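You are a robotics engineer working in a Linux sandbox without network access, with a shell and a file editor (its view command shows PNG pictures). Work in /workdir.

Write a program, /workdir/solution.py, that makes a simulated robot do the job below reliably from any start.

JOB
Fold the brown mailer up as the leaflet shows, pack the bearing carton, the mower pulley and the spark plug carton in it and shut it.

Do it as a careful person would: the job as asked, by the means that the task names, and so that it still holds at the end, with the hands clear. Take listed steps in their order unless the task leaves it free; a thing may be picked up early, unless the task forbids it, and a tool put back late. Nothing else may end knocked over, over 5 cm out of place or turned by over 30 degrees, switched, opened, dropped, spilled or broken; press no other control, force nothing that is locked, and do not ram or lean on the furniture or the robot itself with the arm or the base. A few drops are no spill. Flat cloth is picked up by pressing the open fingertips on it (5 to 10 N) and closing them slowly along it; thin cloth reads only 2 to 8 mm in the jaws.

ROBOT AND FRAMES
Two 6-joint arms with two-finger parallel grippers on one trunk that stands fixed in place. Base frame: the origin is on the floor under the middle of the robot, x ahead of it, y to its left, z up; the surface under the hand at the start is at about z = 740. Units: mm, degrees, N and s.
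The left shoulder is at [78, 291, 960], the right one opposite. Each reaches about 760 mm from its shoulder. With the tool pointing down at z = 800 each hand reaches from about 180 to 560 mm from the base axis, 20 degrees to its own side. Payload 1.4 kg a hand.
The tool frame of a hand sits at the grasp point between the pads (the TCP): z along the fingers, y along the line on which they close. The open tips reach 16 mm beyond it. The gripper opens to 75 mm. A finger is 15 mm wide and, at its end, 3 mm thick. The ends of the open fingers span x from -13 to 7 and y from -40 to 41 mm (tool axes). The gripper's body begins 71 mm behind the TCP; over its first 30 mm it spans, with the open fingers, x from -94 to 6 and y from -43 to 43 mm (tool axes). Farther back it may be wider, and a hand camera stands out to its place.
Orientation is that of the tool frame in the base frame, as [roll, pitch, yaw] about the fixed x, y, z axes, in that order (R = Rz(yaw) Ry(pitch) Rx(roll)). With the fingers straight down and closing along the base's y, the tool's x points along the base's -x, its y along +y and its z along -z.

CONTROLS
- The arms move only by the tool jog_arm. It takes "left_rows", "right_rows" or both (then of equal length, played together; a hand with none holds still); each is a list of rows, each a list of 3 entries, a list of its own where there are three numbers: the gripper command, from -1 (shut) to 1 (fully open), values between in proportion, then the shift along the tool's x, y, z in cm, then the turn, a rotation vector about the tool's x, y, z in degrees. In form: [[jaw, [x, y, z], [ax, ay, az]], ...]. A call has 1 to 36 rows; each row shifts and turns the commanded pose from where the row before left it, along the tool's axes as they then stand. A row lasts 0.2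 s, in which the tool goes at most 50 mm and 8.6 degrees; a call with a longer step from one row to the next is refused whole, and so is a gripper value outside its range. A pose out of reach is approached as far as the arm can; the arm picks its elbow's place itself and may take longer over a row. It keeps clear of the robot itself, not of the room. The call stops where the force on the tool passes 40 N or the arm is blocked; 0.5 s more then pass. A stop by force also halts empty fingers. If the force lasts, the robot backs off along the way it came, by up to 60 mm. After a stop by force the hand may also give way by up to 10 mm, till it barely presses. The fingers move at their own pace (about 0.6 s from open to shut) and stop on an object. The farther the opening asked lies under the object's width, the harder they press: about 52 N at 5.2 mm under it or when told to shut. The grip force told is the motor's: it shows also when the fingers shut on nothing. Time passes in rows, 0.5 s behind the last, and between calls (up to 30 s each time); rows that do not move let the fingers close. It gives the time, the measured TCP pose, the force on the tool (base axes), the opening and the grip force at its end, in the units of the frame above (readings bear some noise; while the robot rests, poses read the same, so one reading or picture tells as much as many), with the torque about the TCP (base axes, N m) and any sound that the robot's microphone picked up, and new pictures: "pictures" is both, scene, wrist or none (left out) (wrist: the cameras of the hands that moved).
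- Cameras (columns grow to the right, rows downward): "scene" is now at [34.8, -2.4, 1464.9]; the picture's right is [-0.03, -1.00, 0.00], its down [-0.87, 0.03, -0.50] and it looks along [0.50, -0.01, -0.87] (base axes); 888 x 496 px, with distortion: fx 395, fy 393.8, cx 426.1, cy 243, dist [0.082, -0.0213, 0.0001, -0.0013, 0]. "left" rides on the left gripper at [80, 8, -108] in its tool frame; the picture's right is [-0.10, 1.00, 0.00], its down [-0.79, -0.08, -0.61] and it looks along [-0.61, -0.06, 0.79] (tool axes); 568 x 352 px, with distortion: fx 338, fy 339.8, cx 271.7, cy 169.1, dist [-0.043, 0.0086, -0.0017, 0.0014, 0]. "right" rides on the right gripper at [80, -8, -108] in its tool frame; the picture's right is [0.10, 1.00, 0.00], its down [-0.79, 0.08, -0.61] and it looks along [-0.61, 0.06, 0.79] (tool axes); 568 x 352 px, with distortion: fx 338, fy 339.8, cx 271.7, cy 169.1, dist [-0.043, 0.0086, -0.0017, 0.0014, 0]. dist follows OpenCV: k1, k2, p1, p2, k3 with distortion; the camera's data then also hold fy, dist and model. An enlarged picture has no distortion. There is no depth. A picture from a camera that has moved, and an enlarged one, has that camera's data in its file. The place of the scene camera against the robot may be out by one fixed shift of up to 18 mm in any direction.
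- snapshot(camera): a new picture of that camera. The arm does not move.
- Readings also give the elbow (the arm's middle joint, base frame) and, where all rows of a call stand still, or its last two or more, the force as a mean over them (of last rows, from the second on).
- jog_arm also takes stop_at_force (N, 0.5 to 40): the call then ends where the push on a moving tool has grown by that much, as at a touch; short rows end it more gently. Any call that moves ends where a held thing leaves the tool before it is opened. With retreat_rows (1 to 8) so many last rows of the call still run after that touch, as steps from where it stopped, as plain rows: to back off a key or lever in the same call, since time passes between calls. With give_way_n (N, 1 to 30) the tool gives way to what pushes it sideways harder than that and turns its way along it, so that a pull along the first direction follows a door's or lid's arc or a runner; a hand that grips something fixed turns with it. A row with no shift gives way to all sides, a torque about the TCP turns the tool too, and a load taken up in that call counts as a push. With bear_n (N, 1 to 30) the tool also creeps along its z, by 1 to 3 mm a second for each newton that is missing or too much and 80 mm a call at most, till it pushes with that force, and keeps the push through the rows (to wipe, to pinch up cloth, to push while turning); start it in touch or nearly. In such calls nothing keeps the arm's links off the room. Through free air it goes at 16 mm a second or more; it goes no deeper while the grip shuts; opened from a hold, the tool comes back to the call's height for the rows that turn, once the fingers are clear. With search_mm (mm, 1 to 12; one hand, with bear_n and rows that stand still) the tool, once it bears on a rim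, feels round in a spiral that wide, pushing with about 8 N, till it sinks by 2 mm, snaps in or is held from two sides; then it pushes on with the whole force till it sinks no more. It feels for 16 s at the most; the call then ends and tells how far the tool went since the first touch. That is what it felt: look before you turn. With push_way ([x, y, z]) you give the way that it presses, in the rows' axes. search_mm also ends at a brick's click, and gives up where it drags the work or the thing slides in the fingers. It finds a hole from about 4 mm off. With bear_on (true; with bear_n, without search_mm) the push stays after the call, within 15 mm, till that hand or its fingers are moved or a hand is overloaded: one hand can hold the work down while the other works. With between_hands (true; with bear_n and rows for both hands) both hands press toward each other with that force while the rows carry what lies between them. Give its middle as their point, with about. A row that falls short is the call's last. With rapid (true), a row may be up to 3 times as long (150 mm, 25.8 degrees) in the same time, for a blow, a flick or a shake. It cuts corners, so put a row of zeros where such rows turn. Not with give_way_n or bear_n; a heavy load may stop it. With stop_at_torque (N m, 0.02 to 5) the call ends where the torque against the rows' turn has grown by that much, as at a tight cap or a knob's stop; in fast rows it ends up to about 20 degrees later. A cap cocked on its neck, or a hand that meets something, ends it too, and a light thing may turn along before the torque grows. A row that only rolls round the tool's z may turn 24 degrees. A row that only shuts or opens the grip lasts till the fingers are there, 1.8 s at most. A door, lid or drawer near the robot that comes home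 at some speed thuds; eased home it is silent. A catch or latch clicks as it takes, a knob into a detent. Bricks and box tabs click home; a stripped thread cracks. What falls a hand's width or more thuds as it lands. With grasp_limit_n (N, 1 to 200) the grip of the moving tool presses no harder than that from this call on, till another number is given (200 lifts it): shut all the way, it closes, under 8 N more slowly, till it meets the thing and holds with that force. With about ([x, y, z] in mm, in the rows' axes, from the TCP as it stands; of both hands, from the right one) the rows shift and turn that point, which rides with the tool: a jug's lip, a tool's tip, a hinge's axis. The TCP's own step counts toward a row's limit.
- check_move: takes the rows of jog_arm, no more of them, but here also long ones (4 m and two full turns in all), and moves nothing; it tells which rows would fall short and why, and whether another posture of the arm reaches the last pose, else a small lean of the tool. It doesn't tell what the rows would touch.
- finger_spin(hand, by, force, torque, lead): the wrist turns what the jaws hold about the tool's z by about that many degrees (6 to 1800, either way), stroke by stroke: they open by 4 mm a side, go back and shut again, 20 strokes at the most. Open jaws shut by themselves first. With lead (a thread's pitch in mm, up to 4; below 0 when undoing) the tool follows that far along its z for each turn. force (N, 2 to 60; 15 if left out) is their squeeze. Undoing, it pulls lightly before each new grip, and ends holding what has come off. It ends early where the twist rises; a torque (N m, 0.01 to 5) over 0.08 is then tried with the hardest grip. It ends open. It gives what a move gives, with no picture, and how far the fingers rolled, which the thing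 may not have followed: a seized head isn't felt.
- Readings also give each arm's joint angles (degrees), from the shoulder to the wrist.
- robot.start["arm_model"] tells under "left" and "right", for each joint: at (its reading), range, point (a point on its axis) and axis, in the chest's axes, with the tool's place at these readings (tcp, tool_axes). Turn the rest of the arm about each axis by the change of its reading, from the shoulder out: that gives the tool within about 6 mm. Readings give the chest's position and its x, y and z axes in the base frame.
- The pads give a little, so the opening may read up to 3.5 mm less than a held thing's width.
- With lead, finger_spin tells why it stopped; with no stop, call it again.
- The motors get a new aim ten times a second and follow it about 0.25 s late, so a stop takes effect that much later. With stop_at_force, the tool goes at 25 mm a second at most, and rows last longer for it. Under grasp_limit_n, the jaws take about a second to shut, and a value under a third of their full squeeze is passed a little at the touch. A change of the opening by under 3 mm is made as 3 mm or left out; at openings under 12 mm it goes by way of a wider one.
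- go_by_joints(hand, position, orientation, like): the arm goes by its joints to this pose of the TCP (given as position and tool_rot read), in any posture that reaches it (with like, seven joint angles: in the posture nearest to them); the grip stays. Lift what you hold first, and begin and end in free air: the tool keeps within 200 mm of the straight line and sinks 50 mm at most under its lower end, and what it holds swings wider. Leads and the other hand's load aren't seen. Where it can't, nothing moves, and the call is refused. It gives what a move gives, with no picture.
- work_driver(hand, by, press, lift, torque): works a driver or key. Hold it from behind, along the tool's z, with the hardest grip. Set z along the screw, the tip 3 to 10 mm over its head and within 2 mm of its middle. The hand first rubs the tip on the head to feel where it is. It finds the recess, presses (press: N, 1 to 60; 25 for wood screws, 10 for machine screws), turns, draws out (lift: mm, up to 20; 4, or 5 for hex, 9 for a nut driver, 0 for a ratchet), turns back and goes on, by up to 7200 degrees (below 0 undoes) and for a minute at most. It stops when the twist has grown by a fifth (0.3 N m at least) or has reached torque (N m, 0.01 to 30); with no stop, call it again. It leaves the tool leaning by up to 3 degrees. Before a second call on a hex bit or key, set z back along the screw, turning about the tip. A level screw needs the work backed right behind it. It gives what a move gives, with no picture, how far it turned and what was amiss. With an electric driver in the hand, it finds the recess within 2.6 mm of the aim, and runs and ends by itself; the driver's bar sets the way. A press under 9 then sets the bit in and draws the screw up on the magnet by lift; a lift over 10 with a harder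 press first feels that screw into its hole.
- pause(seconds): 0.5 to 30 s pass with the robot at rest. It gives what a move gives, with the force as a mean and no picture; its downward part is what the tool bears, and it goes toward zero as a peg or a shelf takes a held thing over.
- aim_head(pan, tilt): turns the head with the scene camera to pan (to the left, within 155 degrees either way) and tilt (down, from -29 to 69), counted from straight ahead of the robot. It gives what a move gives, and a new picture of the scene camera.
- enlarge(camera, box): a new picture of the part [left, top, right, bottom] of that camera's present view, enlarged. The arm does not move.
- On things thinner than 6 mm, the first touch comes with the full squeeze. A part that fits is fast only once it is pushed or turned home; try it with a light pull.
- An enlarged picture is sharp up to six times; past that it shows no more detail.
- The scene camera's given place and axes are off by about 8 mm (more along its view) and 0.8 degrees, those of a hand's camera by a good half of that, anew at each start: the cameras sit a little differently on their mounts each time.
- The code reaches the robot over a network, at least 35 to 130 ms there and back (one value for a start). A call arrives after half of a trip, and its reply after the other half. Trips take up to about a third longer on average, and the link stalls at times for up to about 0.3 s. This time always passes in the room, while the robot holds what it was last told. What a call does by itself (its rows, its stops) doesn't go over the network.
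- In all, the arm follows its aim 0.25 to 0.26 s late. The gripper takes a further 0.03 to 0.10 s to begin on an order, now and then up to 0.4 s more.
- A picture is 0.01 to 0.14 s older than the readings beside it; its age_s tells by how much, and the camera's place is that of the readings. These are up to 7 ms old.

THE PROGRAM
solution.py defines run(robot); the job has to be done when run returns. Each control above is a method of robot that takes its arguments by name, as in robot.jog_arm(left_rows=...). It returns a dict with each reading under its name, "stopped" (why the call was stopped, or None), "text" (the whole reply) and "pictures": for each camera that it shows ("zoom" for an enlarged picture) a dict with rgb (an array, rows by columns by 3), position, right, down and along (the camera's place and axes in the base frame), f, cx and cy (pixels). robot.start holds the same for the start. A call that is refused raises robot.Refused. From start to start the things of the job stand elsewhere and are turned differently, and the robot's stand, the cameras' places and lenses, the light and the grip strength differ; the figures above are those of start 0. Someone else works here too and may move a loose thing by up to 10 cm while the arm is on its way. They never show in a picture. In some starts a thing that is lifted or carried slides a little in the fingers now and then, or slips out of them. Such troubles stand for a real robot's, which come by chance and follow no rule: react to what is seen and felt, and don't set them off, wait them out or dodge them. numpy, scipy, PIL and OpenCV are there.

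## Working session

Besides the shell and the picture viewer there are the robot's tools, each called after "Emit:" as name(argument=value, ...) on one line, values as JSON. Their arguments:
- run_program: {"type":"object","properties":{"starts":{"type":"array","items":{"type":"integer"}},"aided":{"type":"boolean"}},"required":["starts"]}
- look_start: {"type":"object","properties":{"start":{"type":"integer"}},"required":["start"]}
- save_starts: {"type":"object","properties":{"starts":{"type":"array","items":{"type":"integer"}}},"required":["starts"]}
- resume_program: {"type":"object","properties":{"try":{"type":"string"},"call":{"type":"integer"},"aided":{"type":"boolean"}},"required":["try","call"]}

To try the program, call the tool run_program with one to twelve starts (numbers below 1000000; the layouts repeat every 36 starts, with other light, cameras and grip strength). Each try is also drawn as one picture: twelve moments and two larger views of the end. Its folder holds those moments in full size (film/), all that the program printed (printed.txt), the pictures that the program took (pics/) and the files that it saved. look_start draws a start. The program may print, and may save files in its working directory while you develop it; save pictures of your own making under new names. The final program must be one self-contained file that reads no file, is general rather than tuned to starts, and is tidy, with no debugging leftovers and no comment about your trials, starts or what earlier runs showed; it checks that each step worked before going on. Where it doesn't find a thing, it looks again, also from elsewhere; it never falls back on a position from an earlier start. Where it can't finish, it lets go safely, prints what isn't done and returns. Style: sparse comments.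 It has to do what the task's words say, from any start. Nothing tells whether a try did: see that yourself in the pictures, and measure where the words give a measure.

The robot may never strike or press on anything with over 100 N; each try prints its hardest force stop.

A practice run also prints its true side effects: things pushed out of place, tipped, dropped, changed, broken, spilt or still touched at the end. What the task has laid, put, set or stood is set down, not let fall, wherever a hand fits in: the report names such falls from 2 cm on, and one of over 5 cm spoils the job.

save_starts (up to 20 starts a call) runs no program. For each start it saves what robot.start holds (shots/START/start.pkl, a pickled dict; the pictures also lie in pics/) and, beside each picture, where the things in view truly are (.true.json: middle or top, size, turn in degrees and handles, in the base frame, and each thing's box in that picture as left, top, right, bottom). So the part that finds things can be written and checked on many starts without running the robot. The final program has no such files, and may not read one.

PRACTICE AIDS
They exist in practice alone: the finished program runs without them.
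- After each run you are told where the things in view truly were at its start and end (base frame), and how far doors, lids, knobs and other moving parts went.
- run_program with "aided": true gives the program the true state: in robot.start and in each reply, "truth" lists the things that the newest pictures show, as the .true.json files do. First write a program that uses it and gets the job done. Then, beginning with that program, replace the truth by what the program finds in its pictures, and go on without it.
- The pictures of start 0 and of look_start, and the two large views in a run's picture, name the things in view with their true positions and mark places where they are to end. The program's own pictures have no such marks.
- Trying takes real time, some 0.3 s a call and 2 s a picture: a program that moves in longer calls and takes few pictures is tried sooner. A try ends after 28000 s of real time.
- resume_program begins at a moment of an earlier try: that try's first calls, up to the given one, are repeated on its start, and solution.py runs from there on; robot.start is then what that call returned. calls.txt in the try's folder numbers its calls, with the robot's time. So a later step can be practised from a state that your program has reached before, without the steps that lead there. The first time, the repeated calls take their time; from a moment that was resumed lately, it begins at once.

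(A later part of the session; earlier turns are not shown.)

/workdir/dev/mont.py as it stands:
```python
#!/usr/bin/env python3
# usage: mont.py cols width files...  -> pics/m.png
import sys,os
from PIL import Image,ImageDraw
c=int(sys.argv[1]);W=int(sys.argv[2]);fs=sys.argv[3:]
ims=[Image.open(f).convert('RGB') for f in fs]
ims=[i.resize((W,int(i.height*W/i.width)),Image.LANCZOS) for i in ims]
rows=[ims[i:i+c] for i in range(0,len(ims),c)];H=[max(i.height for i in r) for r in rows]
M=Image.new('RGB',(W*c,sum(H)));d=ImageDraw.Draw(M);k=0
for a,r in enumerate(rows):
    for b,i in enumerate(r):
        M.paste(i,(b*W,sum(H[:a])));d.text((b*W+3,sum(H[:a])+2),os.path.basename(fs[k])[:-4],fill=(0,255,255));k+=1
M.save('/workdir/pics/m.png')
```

```bash
cd /workdir; cat src/main.py src/dbg.py src/all.py src/b.sh; cat dev/st.py dev/tab.py dev/crop.py dev/tc.py dev/lg.py dev/ed.py dev/cl.py; ls runs | tail -20
```

```text
STEPS = (('finding the mailer', Job.calibrate), ('making room', Job.clear_table),
         ('the back wall', Job.fold_back), ('the back ears', Job.turn_back_ears),
         ('the front wall', Job.fold_front), ('the front ears', Job.turn_front_ears),
         ('the right side', Job.fold_right), ('the left side', Job.fold_left), ('packing', Job.pack),
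         ('the flap', Job.fold_flap), ('the wings', Job.crease_wings), ('shutting the lid', Job.shut_lid))


def run(robot):
    job = Job(robot)
    for i, (_, step) in enumerate(STEPS):
        try:
            step(job)
        except (Failed, robot.Refused) as trouble:
            job.let_go()
            print(f'Stopped: {trouble}. Not done:', ', '.join(name for name, _ in STEPS[i:]))
            return
    print('The mailer is folded, packed and shut.')
import pickle
np.set_printoptions(precision=1,suppress=True,linewidth=200)
LOG=[];LAST={};TRUE={}
NM={'front wall':'front','back wall':'back','lid':'lid','tuck flap':'tuck'}
for _s in HANDS:NM.update({_s+' front ear':_s+' front ear',_s+' back ear':_s+' back ear',_s+' lid wing':_s+' wing',_s+' outer wall':_s+' outer',_s+' wall top':_s+' top',_s+' inner wall':_s+' inner'})
_call=Arms.call
def _logged(s,name,**k):
    r=_call(s,name,**k)
    x=[l for l in r['text'].split('\n') if l and not l.startswith(('left_','right_','clock','chest','head pan','stops so far')) and 'cx and cy' not in l and 'joints allow' not in l and l!='taken' and name not in('enlarge','aim_head')]
    if x:print(' >>',' | '.join(x).replace('out of reach, approached as far as the arm can','OOR').replace('; the commanded pose is now the measured one','').replace(' (1 is at the shoulder)','')[:130])
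    for t in r.get('truth',[]):TRUE[t['name'].replace('brown mailer ','')]=t
    LOG.append(dict(name=name,clock=s.reply['clock'],pose={h:s.pose(h) for h in HANDS},width={h:s.width(h) for h in HANDS},truth=dict(TRUE),M=getattr(s,'M',None),folds=dict(getattr(s,'folds',{}))))
    return r
Arms.call=_logged
def true_pose():
    m=TRUE['brown mailer'];return on_table(*m['centre'][:2],m['yaw'])
def true_folds():return {NM[n]:t['now'] for n,t in TRUE.items() if n in NM}
def short(n):return ''.join(w[0] for w in n.split()) if ' ' in n else n
def I(a):return ','.join('%.0f'%x for x in a).replace('-0','0')
def note(s,tag,hands='',shot=True):
    aided=bool(TRUE)
    if shot and aided:s.call('snapshot',camera='scene')
    o='%s #%d %.0fs'%(tag,len(LOG)+N0,s.reply['clock']);M=s.M
    if aided:
        m=TRUE['brown mailer'];D=inv(M)@GAUGE[0]@true_pose();o+=' (%s/%d)'%(I([*D[:2,3],m['centre'][2]-741,yaw_of(D)]),m['tilt'])
    for h in HANDS:
        if h[0] in hands:o+=' %s[%s e%s w%.0f]'%(h[0].upper(),I(apply(inv(M),s.tip(h))),I(M[:3,:3].T@apply(s.pose(h)-s.aim(h),TIP)),s.width(h))
    for n,a in sorted(true_folds().items()):
        if abs(LAST.get(n,0)-a)>=2.5:LAST[n]=a;o+=' %s=%.0f'%(short(n),a)
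    print(o);STATES[len(LOG)+N0]=s.reply['clock'],pickle.dumps({k:v for k,v in s.__dict__.items() if k not in('robot','reply','wide','sight')})
    pickle.dump((LOG,STATES),open('log.pkl','wb'))
GAUGE=[np.eye(4)]
def gauge(s):
    if TRUE:s.call('snapshot',camera='scene');GAUGE[0]=s.gauge=s.M@inv(true_pose())
def seen(s,M,folds,share,free=()):
    if 'brown mailer' not in TRUE:return print('  saw',I([*M[:2,3],yaw_of(M)]),'%.2f'%share,*['%s=%.0f'%(short(n),folds[n]) for n in free])
    D=inv(GAUGE[0]@true_pose())@M;F=true_folds()
    print('  saw',I([*M[:2,3],yaw_of(M)]),'e'+I([*D[:2,3],yaw_of(D)]),'%.2f'%share,*['%s=%.0f/%.0f'%(short(n),folds[n],F.get(n,-99)) for n in free])
def resume(robot):
    global N0
    import zlib
    r=robot.pause(seconds=.5);robot.start.update({k:v for k,v in r.items() if k!='clock'});g=Job(robot);N0,S=SAVED[min(SAVED,key=lambda c:abs(c-robot.start['clock']))];N0+=1
    g.__dict__.update(pickle.loads(zlib.decompress(S)));GAUGE[0]=getattr(g,'gauge',np.eye(4));g.n0=N0-1;g.trim={h:t if len(t)==3 else np.zeros(3) for h,t in g.trim.items()}
    g.wide=View(g.call('snapshot',camera='scene')['pictures']['scene']);return g
STATES={};N0=0
Arms.note=note;Arms.seen=seen

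_print=print
def print(*a,**k):
    with open('log.txt','a') as f:_print(*a,**k,file=f)
def where(g):
    if TRUE:g.call('snapshot',camera='scene');print('  items',*[n.split()[0]+' '+I(apply(inv(true_pose()),TRUE[n]['centre'])) for n in SHAPES if n in TRUE])
Arms.where=where
def run(robot):
    import traceback
    g=resume(robot) if 'SAVED' in globals() else Job(robot)
    try:
        for i,(name,step) in enumerate(STEPS):
            if i<getattr(g,'stage',0):continue
            if i>=globals().get('STOP',99):return _print('stopped before',name)
            g.stage=i;step(g);g.stage=i+1
            if i==0:gauge(g)
            g.note('== '+name)
        _print('DONE')
    except Failed as e:print('FAILED',e);_print('FAILED in',name,e);g.note('end')
    except Exception:print(traceback.format_exc());_print('CRASH in',name);g.note('end')
    finally:
        if TRUE:print('final',{short(k):round(v) for k,v in true_folds().items()});g.where()
#!/bin/bash
# b.sh [main]  -> debug build with the given main file; b.sh final -> final build
cd /workdir/src
if [ "$1" = final ]; then cat core.py card.py see.py job.py main.py | grep -v '#D$' > ../solution.py
else cat core.py card.py see.py job.py dbg.py $(for f in "${@:-main}"; do echo $f.py; done) > ../solution.py; fi
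python3 -m py_compile ../solution.py
# st.py RUN:CALL ... -> src/r.py (states for resumes, told apart by the clock)
import pickle,sys,zlib
S={}
for a in sys.argv[1:]:
    r,n=a.split(':');LOG,ST=pickle.load(open(f'/workdir/runs/{r}/log.pkl','rb'));n=int(n)
    S[ST[n][0] if isinstance(ST[n],tuple) else LOG[n-1]['clock']]=(n,zlib.compress(ST[n][1] if isinstance(ST[n],tuple) else ST[n]))
open('/workdir/src/r.py','w').write(f'SAVED={S!r}\n')
# tab.py TAG keys RUN... : true angles at the notes with this tag
import sys,re,glob
tag,keys=sys.argv[1],sys.argv[2].split(',')
for r in sys.argv[3:]:
  for f in sorted(glob.glob(f'/workdir/runs/{r}*/log.txt')):
    A={}
    for l in open(f):
        if l.startswith(' '):continue
        A.update(re.findall(r'(\w+)=(-?\d+)',l))
        m=re.match(r'(.*?) (#\d+) \d+s (\(.*?\))((?: [LR]\[.*?\])*)',l)
        if m and re.fullmatch(tag,m[1]):print(f.split('/')[-2][:3]+'.'+f.split('/')[-2][9:],m[1],m[2],m[3]+m[4],*[k+'='+A.get(k,'?') for k in keys])
# crop.py RUN cols call... : the scene snapshots of these calls, middle part -> pics/m.png
import sys,re,glob,subprocess
from PIL import Image
run=sys.argv[1];calls=[l.split() for l in open(f'/workdir/runs/{run}/calls.txt') if l[0].isdigit()]
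shots=[int(c[0]) for c in calls if c[3] in('snapshot','enlarge','aim_head')]
fs=sorted(glob.glob(f'/workdir/runs/{run}/pics/*.png'),key=lambda f:int(f.split('/')[-1].split('_')[0]))
fs=[f for f in fs if not f.split('/')[-1].startswith('000')][::-1];m=dict(zip(shots[::-1],fs));out=[]
for n in sys.argv[3:]:
    k=max(c for c in shots if c<=int(n));im=Image.open(m[k])
    if 'scene' in m[k]:im=im.crop((270,130,590,340))
    im.save(f'/tmp/{k}.png');out.append(f'/tmp/{k}.png')
c=int(sys.argv[2]);subprocess.run(['python3','/workdir/dev/mont.py',str(c),str(min(800,1600//c))]+out)
# tc.py RUN hand call... [name=angle]: clearances of the measured hand against the true mailer
exec(open('/workdir/dev/cl.py').read())
NM={'front wall':'front','back wall':'back','lid':'lid','tuck flap':'tuck'}
for _s in HANDS:NM.update({_s+' front ear':_s+' front ear',_s+' back ear':_s+' back ear',_s+' lid wing':_s+' wing',_s+' outer wall':_s+' outer',_s+' wall top':_s+' top',_s+' inner wall':_s+' inner'})
LOG,ST=pickle.load(open(f'/workdir/runs/{sys.argv[1]}/log.pkl','rb'));off=min(ST)-1 if min(ST)>len(LOG) or max(ST)>len(LOG) else 0
off=max(ST)-len(LOG) if max(ST)>len(LOG) else 0
for n in map(int,sys.argv[3:]):
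    e=LOG[n-1-off];T=e['truth'];S=pickle.loads(ST[max([k for k in ST if k<=n] or [min(ST)])][1]);m=T['brown mailer'];M=S['gauge']@on_table(*m['centre'][:2],m['yaw'])
    F={NM[k]:t['now'] for k,t in T.items() if k in NM};hs={h:(inv(M)@e['pose'][h],e['width'][h]) for h in HANDS if h[0] in sys.argv[2]}
    for h,(P,w) in hs.items():z=P[:3,2];print(n,h[0],'tip',apply(P,TIP).round(),'lean %.0f tilt %.0f'%(np.degrees(np.arctan2(-z[0],-z[2])),np.degrees(np.arcsin(z[1]))),'y',P[:3,1].round(2).tolist(),'q',joints(h,e['pose'][h]).round(),end=' ')
    check('',M,F,6,**hs)
# lg.py RUN a b [hands]: tips per call, base frame
exec(open('/workdir/dev/lib.py').read())
LOG,ST=pickle.load(open(f'/workdir/runs/{sys.argv[1]}/log.pkl','rb'))
for i in range(int(sys.argv[2])-1,int(sys.argv[3])):
    e=LOG[i]
    if e.get('name')in('jog_arm','pause'):print(i+1,'%.1f'%e['clock'],*['%s %s q%s'%(h[0],(apply(e['pose'][h],TIP)-[0,0,740]).round(),joints(h,e['pose'][h]).round()) for h in HANDS if h[0] in(sys.argv[4:]or['lr'])[0]])
class Ed:
    def __init__(s,f):s.f='/workdir/src/'+f;s.s=open(s.f).read()
    def rep(s,a,b,n=1):
        assert s.s.count(a)==n,(a,s.s.count(a));s.s=s.s.replace(a,b);return s
    def cut(s,a,b,new):
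        assert s.s.count(a)==1,(a,s.s.count(a));i=s.s.index(a);j=s.s.index(b,i+1) if b else len(s.s);s.s=s.s[:i]+new+s.s[j:];return s
    def save(s):open(s.f,'w').write(s.s)
exec(open('/workdir/dev/lib.py').read())
from scipy.spatial import cKDTree
def boxpts(x0,x1,y0,y1,z0,z1,st=7):
    g=[np.linspace(a,b,max(2,int(abs(b-a)/st)+2)) for a,b in((x0,x1),(y0,y1),(z0,z1))]
    return np.stack(np.meshgrid(*g),-1).reshape(-1,3)
def ball(c,r):
    k=np.arange(70)+.5;z=1-2*k/70;a=k*2.39996;s=np.sqrt(1-z*z);return c+r*np.c_[s*np.cos(a),s*np.sin(a),z]
def links(h,q):
    s=1 if h=='left' else -1;R=rz(-s*q[0]);p=np.array([60,300*s,960.0])+R@[20,0,0];P=[p]
    for turn,link in((q[1],[0,0,264]),(q[2]-90,[245,0,60]),(q[3],[74,0,0])):R=R@ry(turn);p=p+R@link;P.append(p)
    return P
def hand(h,T,k):
    w=k/2;o={}
    for s,n in((1,'f+'),(-1,'f-')):
        P=[]
        for d in list(range(0,30,3))+list(range(30,88,6)):
            x0=np.interp(d,[0,30,70,87],[-1,-31,-70,-94]);t=np.interp(d,[0,30,70,87],[3,9,27,20])
            P+=[[x,s*(w+y),16-d] for x in np.linspace(x0,7,int((7-x0)/5)+2) for y in (0,t*np.interp(x,[x0,x0+.5*(7-x0),7],[.5,1,1]))]
        o[n]=np.array(P)
    o['body']=boxpts(-94,6,-45,45,-101,-68,10)
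    o['motor']=np.array([[-44+30*cosd(a),30*sind(a),z] for a in range(0,360,30) for z in range(-170,-100,10)])
    sg=1 if h=='left' else -1
    o['cam']=np.vstack([boxpts(72,100,sg*8-13,sg*8+13,-134,-102),boxpts(0,80,-9,9,-115,-97)])
    o={k:apply(T,v) for k,v in o.items()};P=links(h,joints(h,T))
    o['wrist']=np.vstack([ball(P[3],48),ball(P[2],48)]);o['arm']=np.vstack([ball(p,38) for p in np.linspace(P[2],P[1],6)[1:]])
    return o
def polydist(poly,Q):
    A=np.array(poly,float);B=np.roll(A,-1,0);E=B-A;d=Q[:,None,:2]-A
    t=np.clip((d*E).sum(2)/(E*E).sum(1),0,1);e=np.linalg.norm(d-t[...,None]*E,axis=2).min(1)
    y=Q[:,1:2];cr=((A[:,1]>y)!=(B[:,1]>y))&(Q[:,:1]<A[:,0]+(y-A[:,1])*E[:,0]/np.where(E[:,1]==0,1e-9,E[:,1]))
    e=np.where(cr.sum(1)%2==1,0,e)
    return np.hypot(e,Q[:,2]-1.5)-1.5
def short(n):return ''.join(w[0] for w in n.split()) if ' ' in n else n
def check(tag,M,ang,lim=10,skip=(),**hs):
    out=[];H={}
    for h,(T,j) in hs.items():
        T=M@T;H[h]=P=hand(h,T,j);q=joints(h,T);mm=np.minimum(q-LOW,HIGH-q);s=[]
        for part,X in P.items():
            Y=apply(inv(M),X)
            if Y[:,2].min()<lim:s.append('%s/table %.0f'%(part,Y[:,2].min()))
            for n in PANELS:
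                Q=place(n,ang)
                if (Q[2,2]>.999 and abs(Q[2,3])<1) or(part[0]=='f' and any(k in n for k in skip)):continue
                d=polydist(PANELS[n][3],apply(inv(Q),Y)).min()
                if d<lim:s.append('%s/%s %.0f'%(part,short(n),d))
            c=np.linalg.norm(np.maximum(0,np.c_[X[:,0]-155,X[:,2]-895]),axis=1).min()
            if c<25 and part!='arm':s.append('%s/CHEST %.0f'%(part,c))
        out.append('%s m%.0f(q%d) %s'%(h[0].upper(),mm.min(),mm.argmin()+1,', '.join(s)))
    if len(H)==2:
        d=cKDTree(np.vstack(list(H['left'].values()))).query(np.vstack(list(H['right'].values())))[0].min()
        out.append('arms %.0f'%d)
    print(tag,' | '.join(out))
FRONT=np.array([0.0,-1,0])
def leaning(lean,tilt):return np.array([-sind(lean)*cosd(tilt),sind(tilt),-cosd(lean)*cosd(tilt)])
def finger(u,v,w,lean=0.0,tilt=25.0,offset=0.0):return tool([u,v,w],leaning(lean,tilt),FRONT,offset)
def EG(s,th,ph,f,y=0,u=139,h=38):
    w='back' if s>0 else 'front';n='right '+w+' ear'
    return place(n,{w:th,n:ph})@tool([u,s*(66.5+h),1.5],[-cosd(f),-s*sind(f),0],np.array([s*sind(f),-cosd(f),0]),y)
070_start1
070_start12
070_start13
070_start3
070_start6
071_start3
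072_start0
072_start1
072_start12
072_start2
072_start3
072_start4
073_start1
074_start0
074_start12
074_start13
074_start2
074_start5
074_start8
074_start9
```

```bash
cd /workdir; for s in 2 8; do echo "=== $s"; sed -n '/== the front ears/,$p' runs/074_start$s/log.txt | cut -c1-210; done
```

```text
=== 2
== the front ears #334 608s (1,2,0,-1/0)
  saw 438,1,-89 e0,0,1 0.93 back=78/75
  saw 418,0,-90 e0,-1,0 0.91 back=77/75
  saw 413,0,-90 e0,0,0 0.89 back=77/75
  saw 413,0,-90 e0,-1,0 0.90 back=78/75
  saw 413,0,-90 e0,0,0 0.92
  saw 414,-1,-90 e0,-1,0 0.84 back=78/75
tilt #357 637s (0,1,1,0/0) R[106,30,48 e1,-1,-2 w2] rbe=90
  saw 420,0,-91 e0,-1,0 0.78 back=88/86
tilt #360 638s (0,1,0,0/0) R[106,21,42 e0,1,-2 w2] back=86
  saw 420,-1,-91 e0,-1,1 0.78 back=88/86
  flute front 90.0 0.29
  saw 420,-1,-91 e0,0,1 0.71
  saw 420,0,-92 e0,-1,0 0.72 back=88/86
  flute front 90.0 0.28
tilt #368 646s (0,1,1,0/0) L[-107,-24,40 e-1,-1,-2 w2]
  saw 420,0,-92 e0,-1,0 0.61 back=88/86
  flute front 87.0 0.29
tilt #371 647s (0,1,0,0/0) L[-106,-26,43 e0,-1,-2 w2] front=86
  saw 421,0,-92 e0,-1,0 0.59 back=87/86
  flute front 87.0 0.30
  saw 421,0,-92 e0,-1,0 0.62
astride #381 658s (0,1,1,0/0) L[-106,6,22 e-1,-1,-1 w2]
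held #386 665s (0,1,1,0/0) L[-106,6,22 e-1,-1,-1 w2] rbe=86
  saw 421,0,-91 e0,-1,0 0.80
under #391 671s (1,4,15,1/8) L[-108,8,22 e0,1,0 w2] R[231,-2,12 e3,3,0 w0] lo=8
press #393 676s (0,5,1,1/0) L[-110,5,19 e36,54,37 w2] R[231,-2,12 e3,3,0 w0] lo=1 ri=4 ro=8 rt=4
  saw 425,0,-90 e0,-1,1 0.54
90 #396 681s (0,1,0,-1/0) R[128,-12,94 e4,3,1 w68] rbe=89 ri=6 ro=84 rt=7
top #398 684s (0,1,0,-1/0) R[91,-12,74 e-1,8,13 w68] ri=13 ro=90 rt=36
  saw 425,0,-90 e0,-1,0 0.70
roll #401 687s (-2,0,0,0/0) R[81,-14,54 e11,12,1 w57] rt=85
  saw 424,2,-91 e0,0,0 0.66
 >> stopped in row 8 (right hand): the held thing left the tool
 >> stopped in row 2 (right hand): the held thing left the tool
roll #407 694s (-3,1,0,-1/0) R[79,-13,43 e24,1,3 w44] lbe=90 ri=28 rt=99
  saw 425,6,-92 e-1,-1,0 0.56
 >> stopped in row 8 (right hand): the held thing left the tool
 >> stopped in row 2 (right hand): the held thing left the tool
roll #413 702s (-1,4,0,1/0) R[82,-8,26 e14,5,7 w42] ri=43
  saw 428,8,-91 e-1,-1,0 0.59
roll #416 705s (-2,1,0,-1/0) R[99,-12,24 e-9,-2,2 w15] ri=100 rt=72
shut #418 706s (-2,1,0,-1/0) R[99,-12,24 e-9,-2,2 w15]
ironed #420 710s (-2,1,0,-1/0) R[99,-15,6 e-40,51,43 w16]
open #424 716s (-2,1,0,-1/0) R[99,-8,89 e-5,-5,-6 w30]
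  saw 428,9,-91 e1,-1,1 0.63
  saw 428,9,-91 e1,-1,1 0.63
apex #430 721s (-1,1,0,-1/0) R[104,-8,70 e-16,16,33 w0]
shut #438 732s (-1,1,0,-1/0) R[102,-1,40 e-3,2,4 w12]
ironed #440 736s (-1,1,0,0/0) R[102,-4,17 e-37,62,54 w15]
open #444 742s (-1,-1,0,-1/0) R[104,-3,95 e0,1,0 w30] lfe=91 ri=104
  saw 426,10,-92 e0,0,0 0.70
  saw 426,10,-92 e0,0,0 0.62
apex #451 748s (0,0,0,0/0) R[104,-7,70 e-21,21,41 w0]
shut #459 759s (0,0,0,0/0) R[102,-2,40 e-3,2,4 w12]
ironed #461 763s (0,0,0,0/0) R[102,-3,18 e-37,61,55 w14]
open #465 769s (0,0,0,0/0) R[105,-3,95 e1,0,0 w30]
  saw 426,10,-92 e0,0,0 0.68
  saw 426,10,-92 e0,0,0 0.61
apex #471 775s (0,0,0,0/0) R[105,-8,69 e-26,26,49 w0]
FAILED the right wall did not click home
end #478 785s (0,0,0,0/0) ri=100
final {'ri': 100, 'rt': 72, 'rfe': 90, 'ro': 90, 'rbe': 90, 'li': 0, 'front': 87, 'lt': 0, 'lo': 1, 'rw': 0, 'lfe': 91, 'lbe': 91, 'lw': 0, 'back': 87, 'lid': 0, 'tuck': 0}
  items spark -457,-51,9 bearing -464,91,8 mower 506,-22,8
=== 8
== the front ears #328 560s (1,2,0,1/0)
  saw 434,1,-94 e0,-2,-1 0.90 back=81/78
  saw 416,1,-91 e-1,-1,0 0.88 back=81/78
  saw 416,1,-91 e-1,-1,0 0.87 back=81/78
  saw 416,1,-91 e0,-1,0 0.82
  saw 416,2,-91 e-1,-2,0 0.80 back=81/78
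tilt #344 577s (1,2,1,0/0) R[108,28,47 e1,0,-1 w2]
  saw 423,3,-92 e-1,-1,-1 0.82 back=87/85
tilt #347 578s (1,1,1,1/0) R[106,21,43 e0,3,-1 w2] back=85
  saw 423,2,-92 e-1,-1,-1 0.82 back=87/85
  flute front 90.5 0.27
  saw 423,2,-92 e-1,-1,-1 0.80
  saw 422,2,-92 e-1,-2,-1 0.79 back=88/85
  flute front 90.5 0.28
tilt #356 585s (1,2,1,1/0) L[-105,-22,41 e2,-1,-1 w2]
  saw 423,2,-92 e-1,-2,-1 0.65 back=88/85
  flute front 87.5 0.28
tilt #359 586s (1,2,0,1/0) L[-104,-25,44 e2,0,-1 w2] front=87
  saw 423,2,-92 e-2,-2,-1 0.61 back=88/85
  flute front 87.0 0.28
  saw 422,2,-92 e-1,-2,-1 0.70
astride #369 598s (0,2,1,1/0) L[-107,5,22 e-2,-2,-1 w2]
held #374 604s (-1,3,1,1/0) L[-107,4,22 e-2,-3,-1 w2]
  saw 423,3,-91 e0,-2,0 0.80
under #379 610s (-1,3,16,1/8) L[-110,6,22 e-1,-1,0 w2] R[229,-3,12 e1,2,0 w0] lo=8
press #381 614s (-3,7,0,3/0) L[-112,3,19 e33,52,37 w2] R[229,-3,12 e1,2,0 w0] lo=1 ri=4 ro=8 rt=5
  saw 429,2,-89 e4,-1,0 0.61
90 #384 620s (-4,1,0,0/0) R[124,-16,94 e2,3,1 w68] ro=85 rt=7
top #386 623s (-4,1,0,0/0) R[89,-13,75 e-2,8,14 w69] rbe=90 ri=13 ro=90 rt=31
  saw 429,6,-89 e0,-2,0 0.73
roll #389 625s (-1,2,0,0/0) R[82,-13,54 e13,14,2 w57] rt=82
  saw 429,6,-89 e0,-2,0 0.72
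roll #392 628s (0,2,0,0/0) R[84,-13,41 e29,2,3 w43] ri=29 rt=99
  saw 428,7,-90 e-1,-2,0 0.68
 >> stopped in row 8 (right hand): the held thing left the tool
 >> stopped in row 2 (right hand): the held thing left the tool
roll #398 634s (1,3,0,0/0) R[87,-8,28 e18,5,10 w41] ri=42
  saw 430,6,-89 e0,-1,0 0.65
 >> stopped in row 3 (right hand): the held thing left the tool
roll #403 639s (0,2,0,1/0) R[99,-9,25 e-8,1,3 w18] ri=87 rt=81
shut #405 640s (0,2,0,1/0) R[100,-9,25 e-8,1,3 w18]
ironed #407 644s (0,2,0,1/0) R[100,-10,19 e-37,58,57 w19]
open #411 650s (-1,2,0,1/0) R[101,-6,92 e-3,-3,-3 w30] rbe=87 ri=51 ro=52 rt=59
  saw 431,7,-89 e0,-1,-1 0.72
  saw 431,7,-89 e1,-1,-1 0.74
apex #417 655s (0,1,0,1/0) R[102,-8,69 e-17,17,32 w0] ri=55 rt=63
 >> stopped in row 7 (right hand): the held thing left the tool
 >> stopped in row 1 (right hand): the held thing left the tool
shut #427 668s (-7,1,0,0/0) R[133,-6,38 e28,-2,3 w15] rbe=79 rfe=73 ro=-0 rt=76
ironed #429 672s (-7,1,0,0/0) R[119,-9,21 e-17,59,59 w22] rfe=101 ri=77 rt=79
open #433 677s (-7,1,0,0/0) R[102,-2,93 e-3,1,-2 w30] rbe=87 rfe=91 ri=51 ro=22 rt=58
  saw 431,13,-89 e0,-1,0 0.76
  saw 431,13,-89 e0,-1,0 0.77
apex #440 683s (0,1,0,0/0) R[107,-15,56 e-17,15,29 w0]
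shut #448 694s (0,1,0,0/0) R[102,-1,40 e-3,2,4 w2] rbe=94 rfe=93 ro=16
ironed #450 698s (0,1,0,0/0) R[90,-4,28 e-47,64,66 w3] front=91 rbe=107 rfe=106
open #454 704s (0,1,0,0/0) R[103,-5,92 e-1,-2,-3 w30] rbe=87 rfe=91
  saw 431,13,-89 e0,-1,0 0.73
  saw 431,13,-89 e0,-1,0 0.73
apex #461 711s (0,1,0,0/0) R[129,-33,20 e0,3,2 w0] rfe=84 ro=12 rt=55
FAILED the right wall did not click home
end #468 720s (0,1,0,0/0) back=88 rfe=90
final {'lfe': 88, 'front': 91, 'lo': 0, 'lt': 0, 'li': 0, 'rfe': 90, 'rw': 0, 'ro': 12, 'lbe': 88, 'rbe': 87, 'rt': 55, 'ri': 48, 'back': 88, 'lid': 0, 'tuck': 0, 'lw': -11}
  items spark -458,128,9 bearing -455,-40,8 mower 484,-103,8
```

```bash
cd /workdir; for s in 9; do echo "=== $s"; sed -n '/== the front ears/,/== the left side/p' runs/074_start$s/log.txt | cut -c1-210; done
```

```text
=== 9
== the front ears #382 650s (0,-1,0,0/0)
  saw 460,5,-87 e1,0,-1 0.87 back=80/77
  saw 422,1,-89 e1,1,-1 0.89 back=79/77
  saw 413,1,-90 e1,1,-1 0.87 back=79/77
  saw 413,1,-90 e1,1,-1 0.89 back=79/77
  saw 413,2,-90 e0,1,-1 0.87
  saw 414,-1,-90 e0,1,0 0.85 back=79/77
tilt #406 676s (0,-1,0,0/0) R[106,31,48 e2,1,-2 w2] rbe=90
  saw 420,0,-92 e0,0,-1 0.93 back=87/85
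tilt #409 678s (0,0,1,1/0) R[106,24,43 e-1,4,-1 w2] back=85
  saw 420,0,-91 e0,1,-1 0.93 back=87/85
  flute front 91.0 0.27
  saw 420,0,-92 e0,0,-1 0.82
  saw 420,0,-92 e1,1,-1 0.80 back=87/85
  flute front 91.5 0.28
tilt #418 686s (-1,-1,0,1/0) L[-106,-21,43 e0,1,2 w2]
  saw 420,0,-92 e1,0,0 0.68 back=87/85
  flute front 87.0 0.28
tilt #421 687s (-1,0,0,0/0) L[-104,-24,47 e2,1,2 w2] front=86
  saw 420,0,-92 e1,0,0 0.69 back=87/85
  flute front 87.0 0.29
  saw 420,0,-92 e0,0,0 0.72
astride #432 698s (-1,0,1,1/0) L[-104,10,23 e1,3,1 w2] lfe=90
held #437 705s (0,1,0,1/0) L[-104,10,24 e1,3,1 w2] rbe=86
  saw 421,0,-91 e0,0,-1 0.77
under #442 711s (0,4,15,2/8) L[-108,12,23 e0,5,0 w2] R[230,-2,15 e2,3,3 w0] lo=8
press #444 716s (-1,5,1,3/0) L[-109,8,19 e37,56,35 w2] R[230,-3,14 e2,3,2 w0] lo=1 ri=4 ro=8 rt=5
  saw 426,1,-89 e1,0,-1 0.65
90 #447 721s (-1,0,1,1/0) R[127,-14,97 e3,4,4 w68] rbe=89 ri=7 ro=84 rt=8
top #449 724s (-1,0,0,1/0) R[91,-11,76 e0,9,15 w68] ri=13 ro=90 rt=33
  saw 426,1,-89 e0,0,-1 0.72
roll #452 727s (-3,-2,0,-1/0) R[78,-16,57 e9,11,4 w57] rt=82
  saw 423,4,-91 e0,0,0 0.66
 >> stopped in row 10 (right hand): the held thing left the tool
roll #456 732s (-10,-1,2,-2/1) R[75,-13,44 e20,0,4 w43] lbe=92 lfe=93 ri=29 rt=99
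  saw 424,13,-93 e1,2,-1 0.64
 >> stopped in row 10 (right hand): the held thing left the tool
 >> stopped in row 3 (left hand): the arm was blocked
roll #460 737s (-3,4,3,-1/1) R[86,-6,29 e0,0,0 w41] lfe=96 ri=46
  saw 429,16,-95 e1,0,-1 0.59
 >> stopped in row 10 (right hand): the held thing left the tool
roll #464 742s (-2,-2,1,1/0) R[105,-8,24 e-4,2,2 w13] ri=108 rt=70
shut #466 743s (-2,-2,1,1/0) R[105,-8,24 e-3,1,2 w9]
 >> heard: click, click
ironed #468 746s (-2,-2,1,1/0) R[106,-12,4 e-36,49,40 w9] ri=98 rt=82
open #472 752s (-2,-2,1,1/0) R[107,-4,89 e3,-1,-6 w30]
  saw 428,16,-94 e2,1,-1 0.60
  saw 428,16,-94 e2,1,-1 0.58
apex #478 757s (-2,-1,1,1/0) R[105,-6,70 e-17,16,32 w0] ri=93 rt=86
== the right side #484 766s (1,-1,0,2/0) lbe=88 lfe=88
  saw 427,13,-94 e2,0,-1 0.79
  saw 427,13,-93 e1,0,-1 0.69
astride #492 775s (3,-1,1,1/0) R[107,5,22 e1,-2,-1 w9]
  saw 395,-4,-91 e0,0,-1 0.80
  saw 395,-4,-91 e0,0,-1 0.81
under #501 784s (1,0,15,1/8) L[-229,-4,15 e-2,1,3 w0] R[109,6,22 e0,-1,0 w9]
press #503 788s (3,0,0,1/0) L[-229,-4,14 e-1,1,2 w0] R[110,3,20 e-39,47,33 w9] li=4 lo=7 lt=4
  saw 396,-6,-92 e-1,1,-1 0.51
90 #506 794s (1,-1,0,1/0) L[-128,-9,95 e-1,1,2 w68] li=7 lo=84 lt=7
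top #508 797s (1,-1,0,1/0) L[-90,-14,75 e2,6,13 w68] li=13 lo=90 lt=34
  saw 396,-7,-92 e0,1,-1 0.72
roll #511 800s (0,-1,0,1/0) L[-81,-14,55 e-11,10,1 w56] lt=83
  saw 395,-7,-91 e0,1,-1 0.70
 >> stopped in row 10 (left hand): the held thing left the tool
roll #515 805s (0,-1,0,1/0) L[-83,-12,43 e-28,0,3 w43] li=29 lt=99
  saw 396,-8,-92 e1,1,-1 0.65
 >> stopped in row 10 (left hand): the held thing left the tool
roll #519 810s (-1,-1,0,1/0) L[-85,-10,27 e-16,3,7 w43] li=42
  saw 396,-7,-92 e0,1,-1 0.69
 >> stopped in row 10 (left hand): the held thing left the tool
roll #523 814s (-1,-1,0,1/0) L[-105,-10,22 e3,0,0 w13] li=109 lt=70
shut #525 816s (-1,-1,0,1/0) L[-104,-10,22 e3,0,0 w9]
 >> heard: click, click
ironed #527 820s (-1,-1,0,1/0) L[-105,-12,2 e32,52,35 w9] li=99 lt=82
open #531 826s (-1,-1,0,1/0) L[-103,-5,90 e1,-2,-5 w30]
  saw 396,-6,-92 e0,1,-1 0.66
  saw 396,-6,-92 e0,1,-1 0.61
apex #537 831s (0,-1,0,1/0) L[-104,-8,69 e15,16,28 w0] li=94 lt=86
  saw 395,-7,-91 e1,0,0 0.71
  saw 395,-6,-92 e0,0,0 0.71
apex #548 845s (0,0,0,0/0) R[106,-8,70 e-16,17,31 w0] back=89 front=89
== the left side #551 850s (0,0,0,0/0)
```

```bash
cd /workdir; cat dev/lib.py; grep -n -E "^(over|one hand|on wall|let go|flat|regrip|pinch|up) " runs/074_start0/log.txt | cut -c1-200; python3 dev/tab.py over back,front,lbe,rbe,lfe,rfe 072 074
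```

```text
import pickle,sys,json
for f in('core','card','see','job'):exec(open(f'/workdir/src/{f}.py').read())
np.set_printoptions(precision=1,suppress=True,linewidth=200)
def cal(s,run='055'):
    shots,am,TRUE=pickle.load(open(f'/workdir/runs/{run}_start{s}/cal.pkl','rb'))
    for n,p,r in shots:p['rgb']=cv2.imdecode(p['rgb'],1)
    return shots,am,TRUE
def pic(f):
    p=json.load(open(f+'.json'));p['rgb']=cv2.imread(f+'.png')[:,:,::-1].copy();return p
def over(v,rings,c=(255,0,255)):
    im=v.rgb.copy()
    for r in rings:
        for p in r:
            if 0<=p[0]<im.shape[1]-1 and 0<=p[1]<im.shape[0]-1:im[int(p[1]+.5),int(p[0]+.5)]=c
    return im
def sheet(ims,cols,w=None,name='m'):
    h0,w0=ims[0].shape[:2];w=w or w0;ims=[cv2.resize(i,(w,h0*w//w0),interpolation=cv2.INTER_AREA if w<w0 else cv2.INTER_CUBIC) for i in ims]
    while len(ims)%cols:ims.append(np.zeros_like(ims[0]))
    cv2.imwrite(f'/workdir/pics/{name}.png',np.vstack([np.hstack(ims[i:i+cols]) for i in range(0,len(ims),cols)])[:,:,::-1])
def reading(r,h):return pose(r[h+'_position'],Rotation.from_euler('xyz',r[h+'_tool_rot'],degrees=True).as_matrix())
35:pinch #107 142s (-1,0,8,0/2) L[-124,102,24 e8,-3,0 w2] R[124,103,25 e-8,-1,1 w2] lbe=39
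36:regrip #115 153s (-1,-7,3,0/1) L[-127,77,45 e4,-3,1 w2] R[128,78,44 e-4,-2,1 w2] back=40
37:over #119 160s (0,-4,0,1/0) L[-135,34,33 e10,2,16 w2] R[133,35,35 e-11,3,17 w2] back=79 lbe=-11 rbe=-10 rw=-16
39:one hand #126 168s (1,-1,0,0/0) L[-133,38,33 e10,2,15 w2] R[52,39,51 e1,-1,0 w0] back=138 rbe=-5 rw=-1
40:on wall #128 172s (1,-1,0,0/0) L[-133,38,32 e10,2,15 w2] R[53,26,34 e-21,52,27 w0]
41:let go #131 175s (4,-32,0,-7/0) R[62,2,24 e-12,29,17 w0] lbe=-8 rbe=-8
46:flat #141 190s (0,-2,0,0/0) R[54,34,21 e-33,67,25 w0] lbe=-23 rbe=-23
47:up #146 201s (2,-22,0,-5/0) back=85 lbe=-3 rbe=-3
70:over #202 250s (-6,0,0,1/0) L[-139,38,31 e6,6,13 w2] R[138,40,35 e-7,7,17 w2] back=81 lbe=-11 lw=22 rbe=-10
72:one hand #208 258s (0,-1,0,0/0) L[-133,40,31 e7,5,13 w2] R[55,40,52 e0,-1,1 w0] back=138 rbe=-5
73:on wall #210 262s (0,-1,0,0/0) L[-132,40,31 e7,5,14 w2] R[53,25,35 e-22,51,29 w0]
75:let go #213 265s (-22,-63,0,-9/0) R[71,-12,13 e-3,14,7 w0] back=99 lbe=1 rbe=0
79:flat #221 278s (-19,-73,1,-12/0) R[76,-25,2 e0,12,0 w0]
80:up #226 289s (-17,-73,0,-12/0) back=85
116:pinch #336 497s (13,-12,8,0/3) L[-125,-105,29 e6,0,5 w4] R[127,-109,25 e-5,-5,1 w2] lfe=37 rfe=37
117:regrip #344 513s (5,-3,7,2/5) L[-129,-76,49 e3,4,5 w3] R[127,-84,44 e-5,-4,0 w2] front=32
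118:over #348 520s (9,12,5,1/4) L[-136,-47,28 e7,-2,7 w3] R[134,-33,35 e-9,13,14 w2] front=69 lfe=-7 rfe=-12
120:one hand #355 536s (9,15,5,1/3) L[-137,-45,27 e6,0,7 w3] R[49,-40,52 e-1,0,1 w0] back=81 front=130 rfe=-1
121:on wall #357 539s (6,21,4,3/1) L[-138,-44,26 e5,1,6 w3] R[66,-39,14 e-8,3,5 w0]
122:let go #360 546s (-22,32,16,-3/13) R[70,-39,13 e-5,3,4 w0] front=89 lfe=1
126:flat #368 562s (-73,82,40,-9/37) R[75,-49,2 e0,-5,3 w0]
127:up #373 572s (-70,31,69,-12/51) back=88 front=61 lfe=50 lo=2
072.0 over #119 (1,5,1,1/0) L[-134,41,36 e5,-3,4 w2] R[135,42,39 e-5,-1,7 w2] back=79 front=? lbe=-12 rbe=-10 lfe=? rfe=?
072.0 over #243 (0,6,7,0/5) L[-132,-41,38 e7,2,6 w3] R[132,-39,40 e-8,4,8 w3] back=84 front=131 lbe=88 rbe=88 lfe=-10 rfe=-10
072.1 over #157 (5,3,1,1/0) L[-135,40,33 e4,-3,1 w2] R[135,41,34 e-4,-2,2 w2] back=79 front=? lbe=-12 rbe=-10 lfe=? rfe=?
072.1 over #285 (2,10,8,0/6) L[-135,-38,39 e4,5,7 w2] R[132,-38,41 e-7,5,8 w2] back=88 front=130 lbe=88 rbe=86 lfe=-11 rfe=-10
072.12 over #189 (2,3,1,0/0) L[-135,40,35 e4,-3,3 w2] R[136,42,35 e-3,-1,3 w2] back=80 front=? lbe=-11 rbe=-11 lfe=? rfe=?
072.2 over #114 (1,5,1,0/0) L[-136,41,36 e4,-2,3 w2] R[135,41,36 e-4,-2,4 w2] back=80 front=? lbe=-11 rbe=-10 lfe=? rfe=?
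072.2 over #241 (10,7,7,-2/5) L[-134,-43,37 e5,0,4 w3] R[134,-39,40 e-5,4,8 w2] back=86 front=131 lbe=86 rbe=88 lfe=-11 rfe=-10
072.3 over #130 (-5,4,2,0/1) L[-136,41,37 e3,-2,5 w2] R[134,40,36 e-5,-3,4 w2] back=79 front=? lbe=-10 rbe=-11 lfe=? rfe=?
072.3 over #247 (2,5,7,0/4) L[-132,-41,40 e7,3,8 w3] R[132,-39,37 e-7,4,4 w3] back=87 front=132 lbe=88 rbe=88 lfe=-7 rfe=-12
072.3 over #487 (-1,0,0,0/0) L[0,-3,91 e0,0,1 w30] back=88 front=88 lbe=88 rbe=88 lfe=90 rfe=89
072.3 over #518 (0,0,0,0/0) L[-59,3,90 e-1,-1,0 w54] back=88 front=88 lbe=88 rbe=88 lfe=90 rfe=89
072.3 over #544 (0,0,0,0/0) R[58,4,91 e0,0,1 w54] back=88 front=88 lbe=88 rbe=88 lfe=90 rfe=89
072.4 over #127 (7,2,2,2/1) L[-136,39,36 e4,-4,4 w2] R[136,41,39 e-3,-2,7 w2] back=78 front=? lbe=-13 rbe=-8 lfe=? rfe=?
072.4 over #261 (-3,8,6,1/5) L[-133,-42,37 e6,1,5 w3] R[132,-39,38 e-7,5,5 w2] back=86 front=131 lbe=88 rbe=86 lfe=-10 rfe=-11
072.4 over #501 (0,1,0,0/0) L[0,-4,90 e0,-1,0 w29] back=88 front=88 lbe=88 rbe=90 lfe=90 rfe=88
072.4 over #525 (0,2,0,0/0) L[-59,4,90 e-1,0,0 w54] back=88 front=88 lbe=88 rbe=90 lfe=90 rfe=88
072.4 over #550 (0,3,0,0/0) R[59,3,89 e1,-1,-1 w53] back=88 front=88 lbe=88 rbe=90 lfe=90 rfe=88
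074.0 over #119 (0,-4,0,1/0) L[-135,34,33 e10,2,16 w2] R[133,35,35 e-11,3,17 w2] back=79 front=? lbe=-11 rbe=-10 lfe=? rfe=?
074.0 over #202 (-6,0,0,1/0) L[-139,38,31 e6,6,13 w2] R[138,40,35 e-7,7,17 w2] back=81 front=? lbe=-11 rbe=-10 lfe=? rfe=?
074.0 over #348 (9,12,5,1/4) L[-136,-47,28 e7,-2,7 w3] R[134,-33,35 e-9,13,14 w2] back=88 front=69 lbe=84 rbe=85 lfe=-7 rfe=-12
074.13 over #162 (0,-6,0,0/0) L[-138,36,32 e7,4,14 w2] R[134,35,33 e-10,3,15 w2] back=79 front=? lbe=-11 rbe=-10 lfe=? rfe=?
074.13 over #293 (3,5,2,1/1) L[-135,-43,28 e8,2,7 w3] R[136,-39,29 e-7,6,9 w2] back=88 front=135 lbe=88 rbe=88 lfe=-10 rfe=-11
074.13 over #584 (-1,1,0,0/0) L[1,-4,91 e1,-1,1 w29] back=88 front=87 lbe=88 rbe=88 lfe=89 rfe=89
074.13 over #610 (-1,1,0,0/0) L[-58,3,89 e0,0,-1 w54] back=88 front=87 lbe=88 rbe=88 lfe=89 rfe=89
074.13 over #636 (-1,2,0,0/0) R[59,5,89 e0,1,-1 w53] back=88 front=87 lbe=88 rbe=88 lfe=89 rfe=89
074.2 over #113 (0,-2,0,0/0) L[-136,35,31 e8,3,14 w2] R[136,38,34 e-8,5,16 w2] back=79 front=? lbe=-11 rbe=-10 lfe=? rfe=?
074.2 over #271 (2,8,3,1/2) L[-134,-45,28 e9,0,8 w3] R[134,-38,30 e-9,7,10 w2] back=83 front=135 lbe=88 rbe=86 lfe=-10 rfe=-12
074.5 over #130 (1,-5,1,1/0) L[-136,34,30 e8,1,13 w2] R[134,34,35 e-10,1,17 w2] back=79 front=? lbe=-11 rbe=-10 lfe=? rfe=?
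074.5 over #338 (0,10,3,-1/1) L[-135,-36,28 e8,9,7 w2] R[135,-40,30 e-9,5,10 w3] back=78 front=136 lbe=5 rbe=64 lfe=-12 rfe=-10
074.8 over #129 (-2,0,1,1/0) L[-135,35,34 e9,3,16 w2] R[135,37,33 e-10,4,16 w2] back=79 front=? lbe=-11 rbe=-11 lfe=? rfe=?
074.8 over #264 (1,10,4,-1/3) L[-134,-37,31 e10,8,11 w2] R[135,-46,28 e-8,-1,8 w3] back=90 front=134 lbe=88 rbe=87 lfe=-12 rfe=-9
074.9 over #171 (1,-2,0,0/0) L[-135,37,31 e9,4,14 w2] R[138,37,34 e-7,5,17 w2] back=80 front=? lbe=-11 rbe=-11 lfe=? rfe=?
074.9 over #314 (-3,17,6,3/5) L[-136,-42,31 e7,3,10 w3] R[136,-34,28 e-7,11,8 w2] back=88 front=131 lbe=89 rbe=86 lfe=-9 rfe=-14
074.9 over #569 (0,0,0,0/0) L[1,-3,90 e1,0,0 w29] back=89 front=89 lbe=88 rbe=89 lfe=88 rfe=89
074.9 over #593 (-1,0,0,0/0) L[-58,4,90 e0,0,0 w55] back=89 front=89 lbe=88 rbe=89 lfe=88 rfe=89
074.9 over #618 (-1,0,0,0/0) R[59,3,89 e0,0,-1 w52] back=89 front=89 lbe=88 rbe=89 lfe=88 rfe=89
```

```bash
cd /workdir; python3 dev/tab.py 'pinch|regrip|one hand' back,front 074_start9 074_start8 074_start13 074_start2; python3 dev/crop.py 074_start9 3 302 310 314 321
```

```text
074.9 pinch #159 (0,0,5,0/2) L[-125,104,24 e7,0,0 w2] R[127,102,26 e-5,-2,2 w2] back=? front=?
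074.9 regrip #167 (1,-4,2,0/1) L[-127,79,45 e5,-1,1 w2] R[130,77,45 e-1,-2,1 w2] back=41 front=?
074.9 one hand #177 (0,-1,0,1/0) L[-136,38,31 e10,3,14 w2] R[48,42,52 e-1,-1,1 w0] back=138 front=?
074.9 pinch #302 (2,-14,6,-2/3) L[-125,-103,28 e7,2,4 w2] R[125,-106,26 e-7,-2,2 w2] back=88 front=-3
074.9 regrip #310 (2,-7,8,-2/6) L[-128,-77,47 e4,3,3 w3] R[128,-80,41 e-4,0,-3 w2] back=88 front=32
074.9 one hand #321 (-1,-2,4,0/3) L[-137,-56,28 e6,3,8 w3] R[51,-61,52 e1,1,0 w0] back=77 front=131
074.8 pinch #117 (-2,0,5,1/2) L[-126,104,23 e5,-1,-1 w2] R[125,102,24 e-6,-2,0 w2] back=? front=?
074.8 regrip #125 (-1,-5,2,1/1) L[-128,78,46 e4,-1,2 w2] R[129,79,43 e-3,-1,0 w2] back=41 front=?
074.8 one hand #136 (1,1,0,0/0) L[-132,37,33 e10,2,15 w2] R[51,41,51 e-1,0,0 w0] back=138 front=?
074.8 pinch #252 (1,-9,8,0/4) L[-122,-110,28 e10,-5,4 w2] R[124,-112,27 e-8,-7,3 w3] back=90 front=-4
074.8 regrip #260 (2,3,9,0/6) L[-125,-77,49 e7,2,6 w2] R[129,-79,45 e-3,1,2 w3] back=90 front=31
074.8 one hand #271 (0,2,2,0/1) L[-133,-49,28 e6,7,8 w2] R[53,-39,52 e-1,0,1 w0] back=78 front=134
074.13 pinch #150 (1,1,6,0/2) L[-125,104,27 e7,-1,3 w2] R[124,104,22 e-7,-1,-2 w2] back=? front=?
074.13 regrip #158 (2,-4,3,0/1) L[-128,78,48 e3,-2,4 w2] R[128,78,44 e-4,-1,0 w2] back=40 front=?
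074.13 one hand #168 (0,-1,0,0/0) L[-138,43,32 e7,5,15 w2] R[50,42,51 e0,-1,0 w0] back=138 front=?
074.13 pinch #281 (1,-8,7,0/4) L[-123,-109,29 e9,-4,5 w2] R[123,-111,28 e-9,-7,4 w2] back=88 front=-4
074.13 regrip #289 (2,1,6,2/5) L[-127,-77,48 e5,3,4 w3] R[129,-78,47 e-3,1,3 w2] back=88 front=34
074.13 one hand #301 (0,1,1,0/0) L[-139,-47,26 e6,1,6 w3] R[49,-45,51 e0,-1,0 w0] back=78 front=135
074.2 pinch #101 (-1,1,6,0/2) L[-127,104,24 e5,0,0 w2] R[125,103,25 e-7,-2,1 w2] back=? front=?
074.2 regrip #109 (1,-5,3,0/1) L[-129,78,45 e3,-2,1 w2] R[129,77,45 e-3,-3,2 w2] back=39 front=?
074.2 one hand #119 (0,0,0,0/0) L[-136,40,31 e9,2,14 w2] R[49,43,53 e0,0,1 w0] back=138 front=?
074.2 pinch #259 (1,-8,8,1/4) L[-123,-112,27 e9,-7,3 w2] R[123,-109,29 e-9,-4,5 w3] back=83 front=-3
074.2 regrip #267 (2,2,7,1/5) L[-127,-78,47 e5,2,3 w3] R[126,-80,46 e-6,0,3 w2] back=83 front=33
074.2 one hand #278 (0,1,1,0/1) L[-136,-49,26 e6,0,6 w3] R[52,-45,52 e1,1,1 w0] back=75 front=135
```

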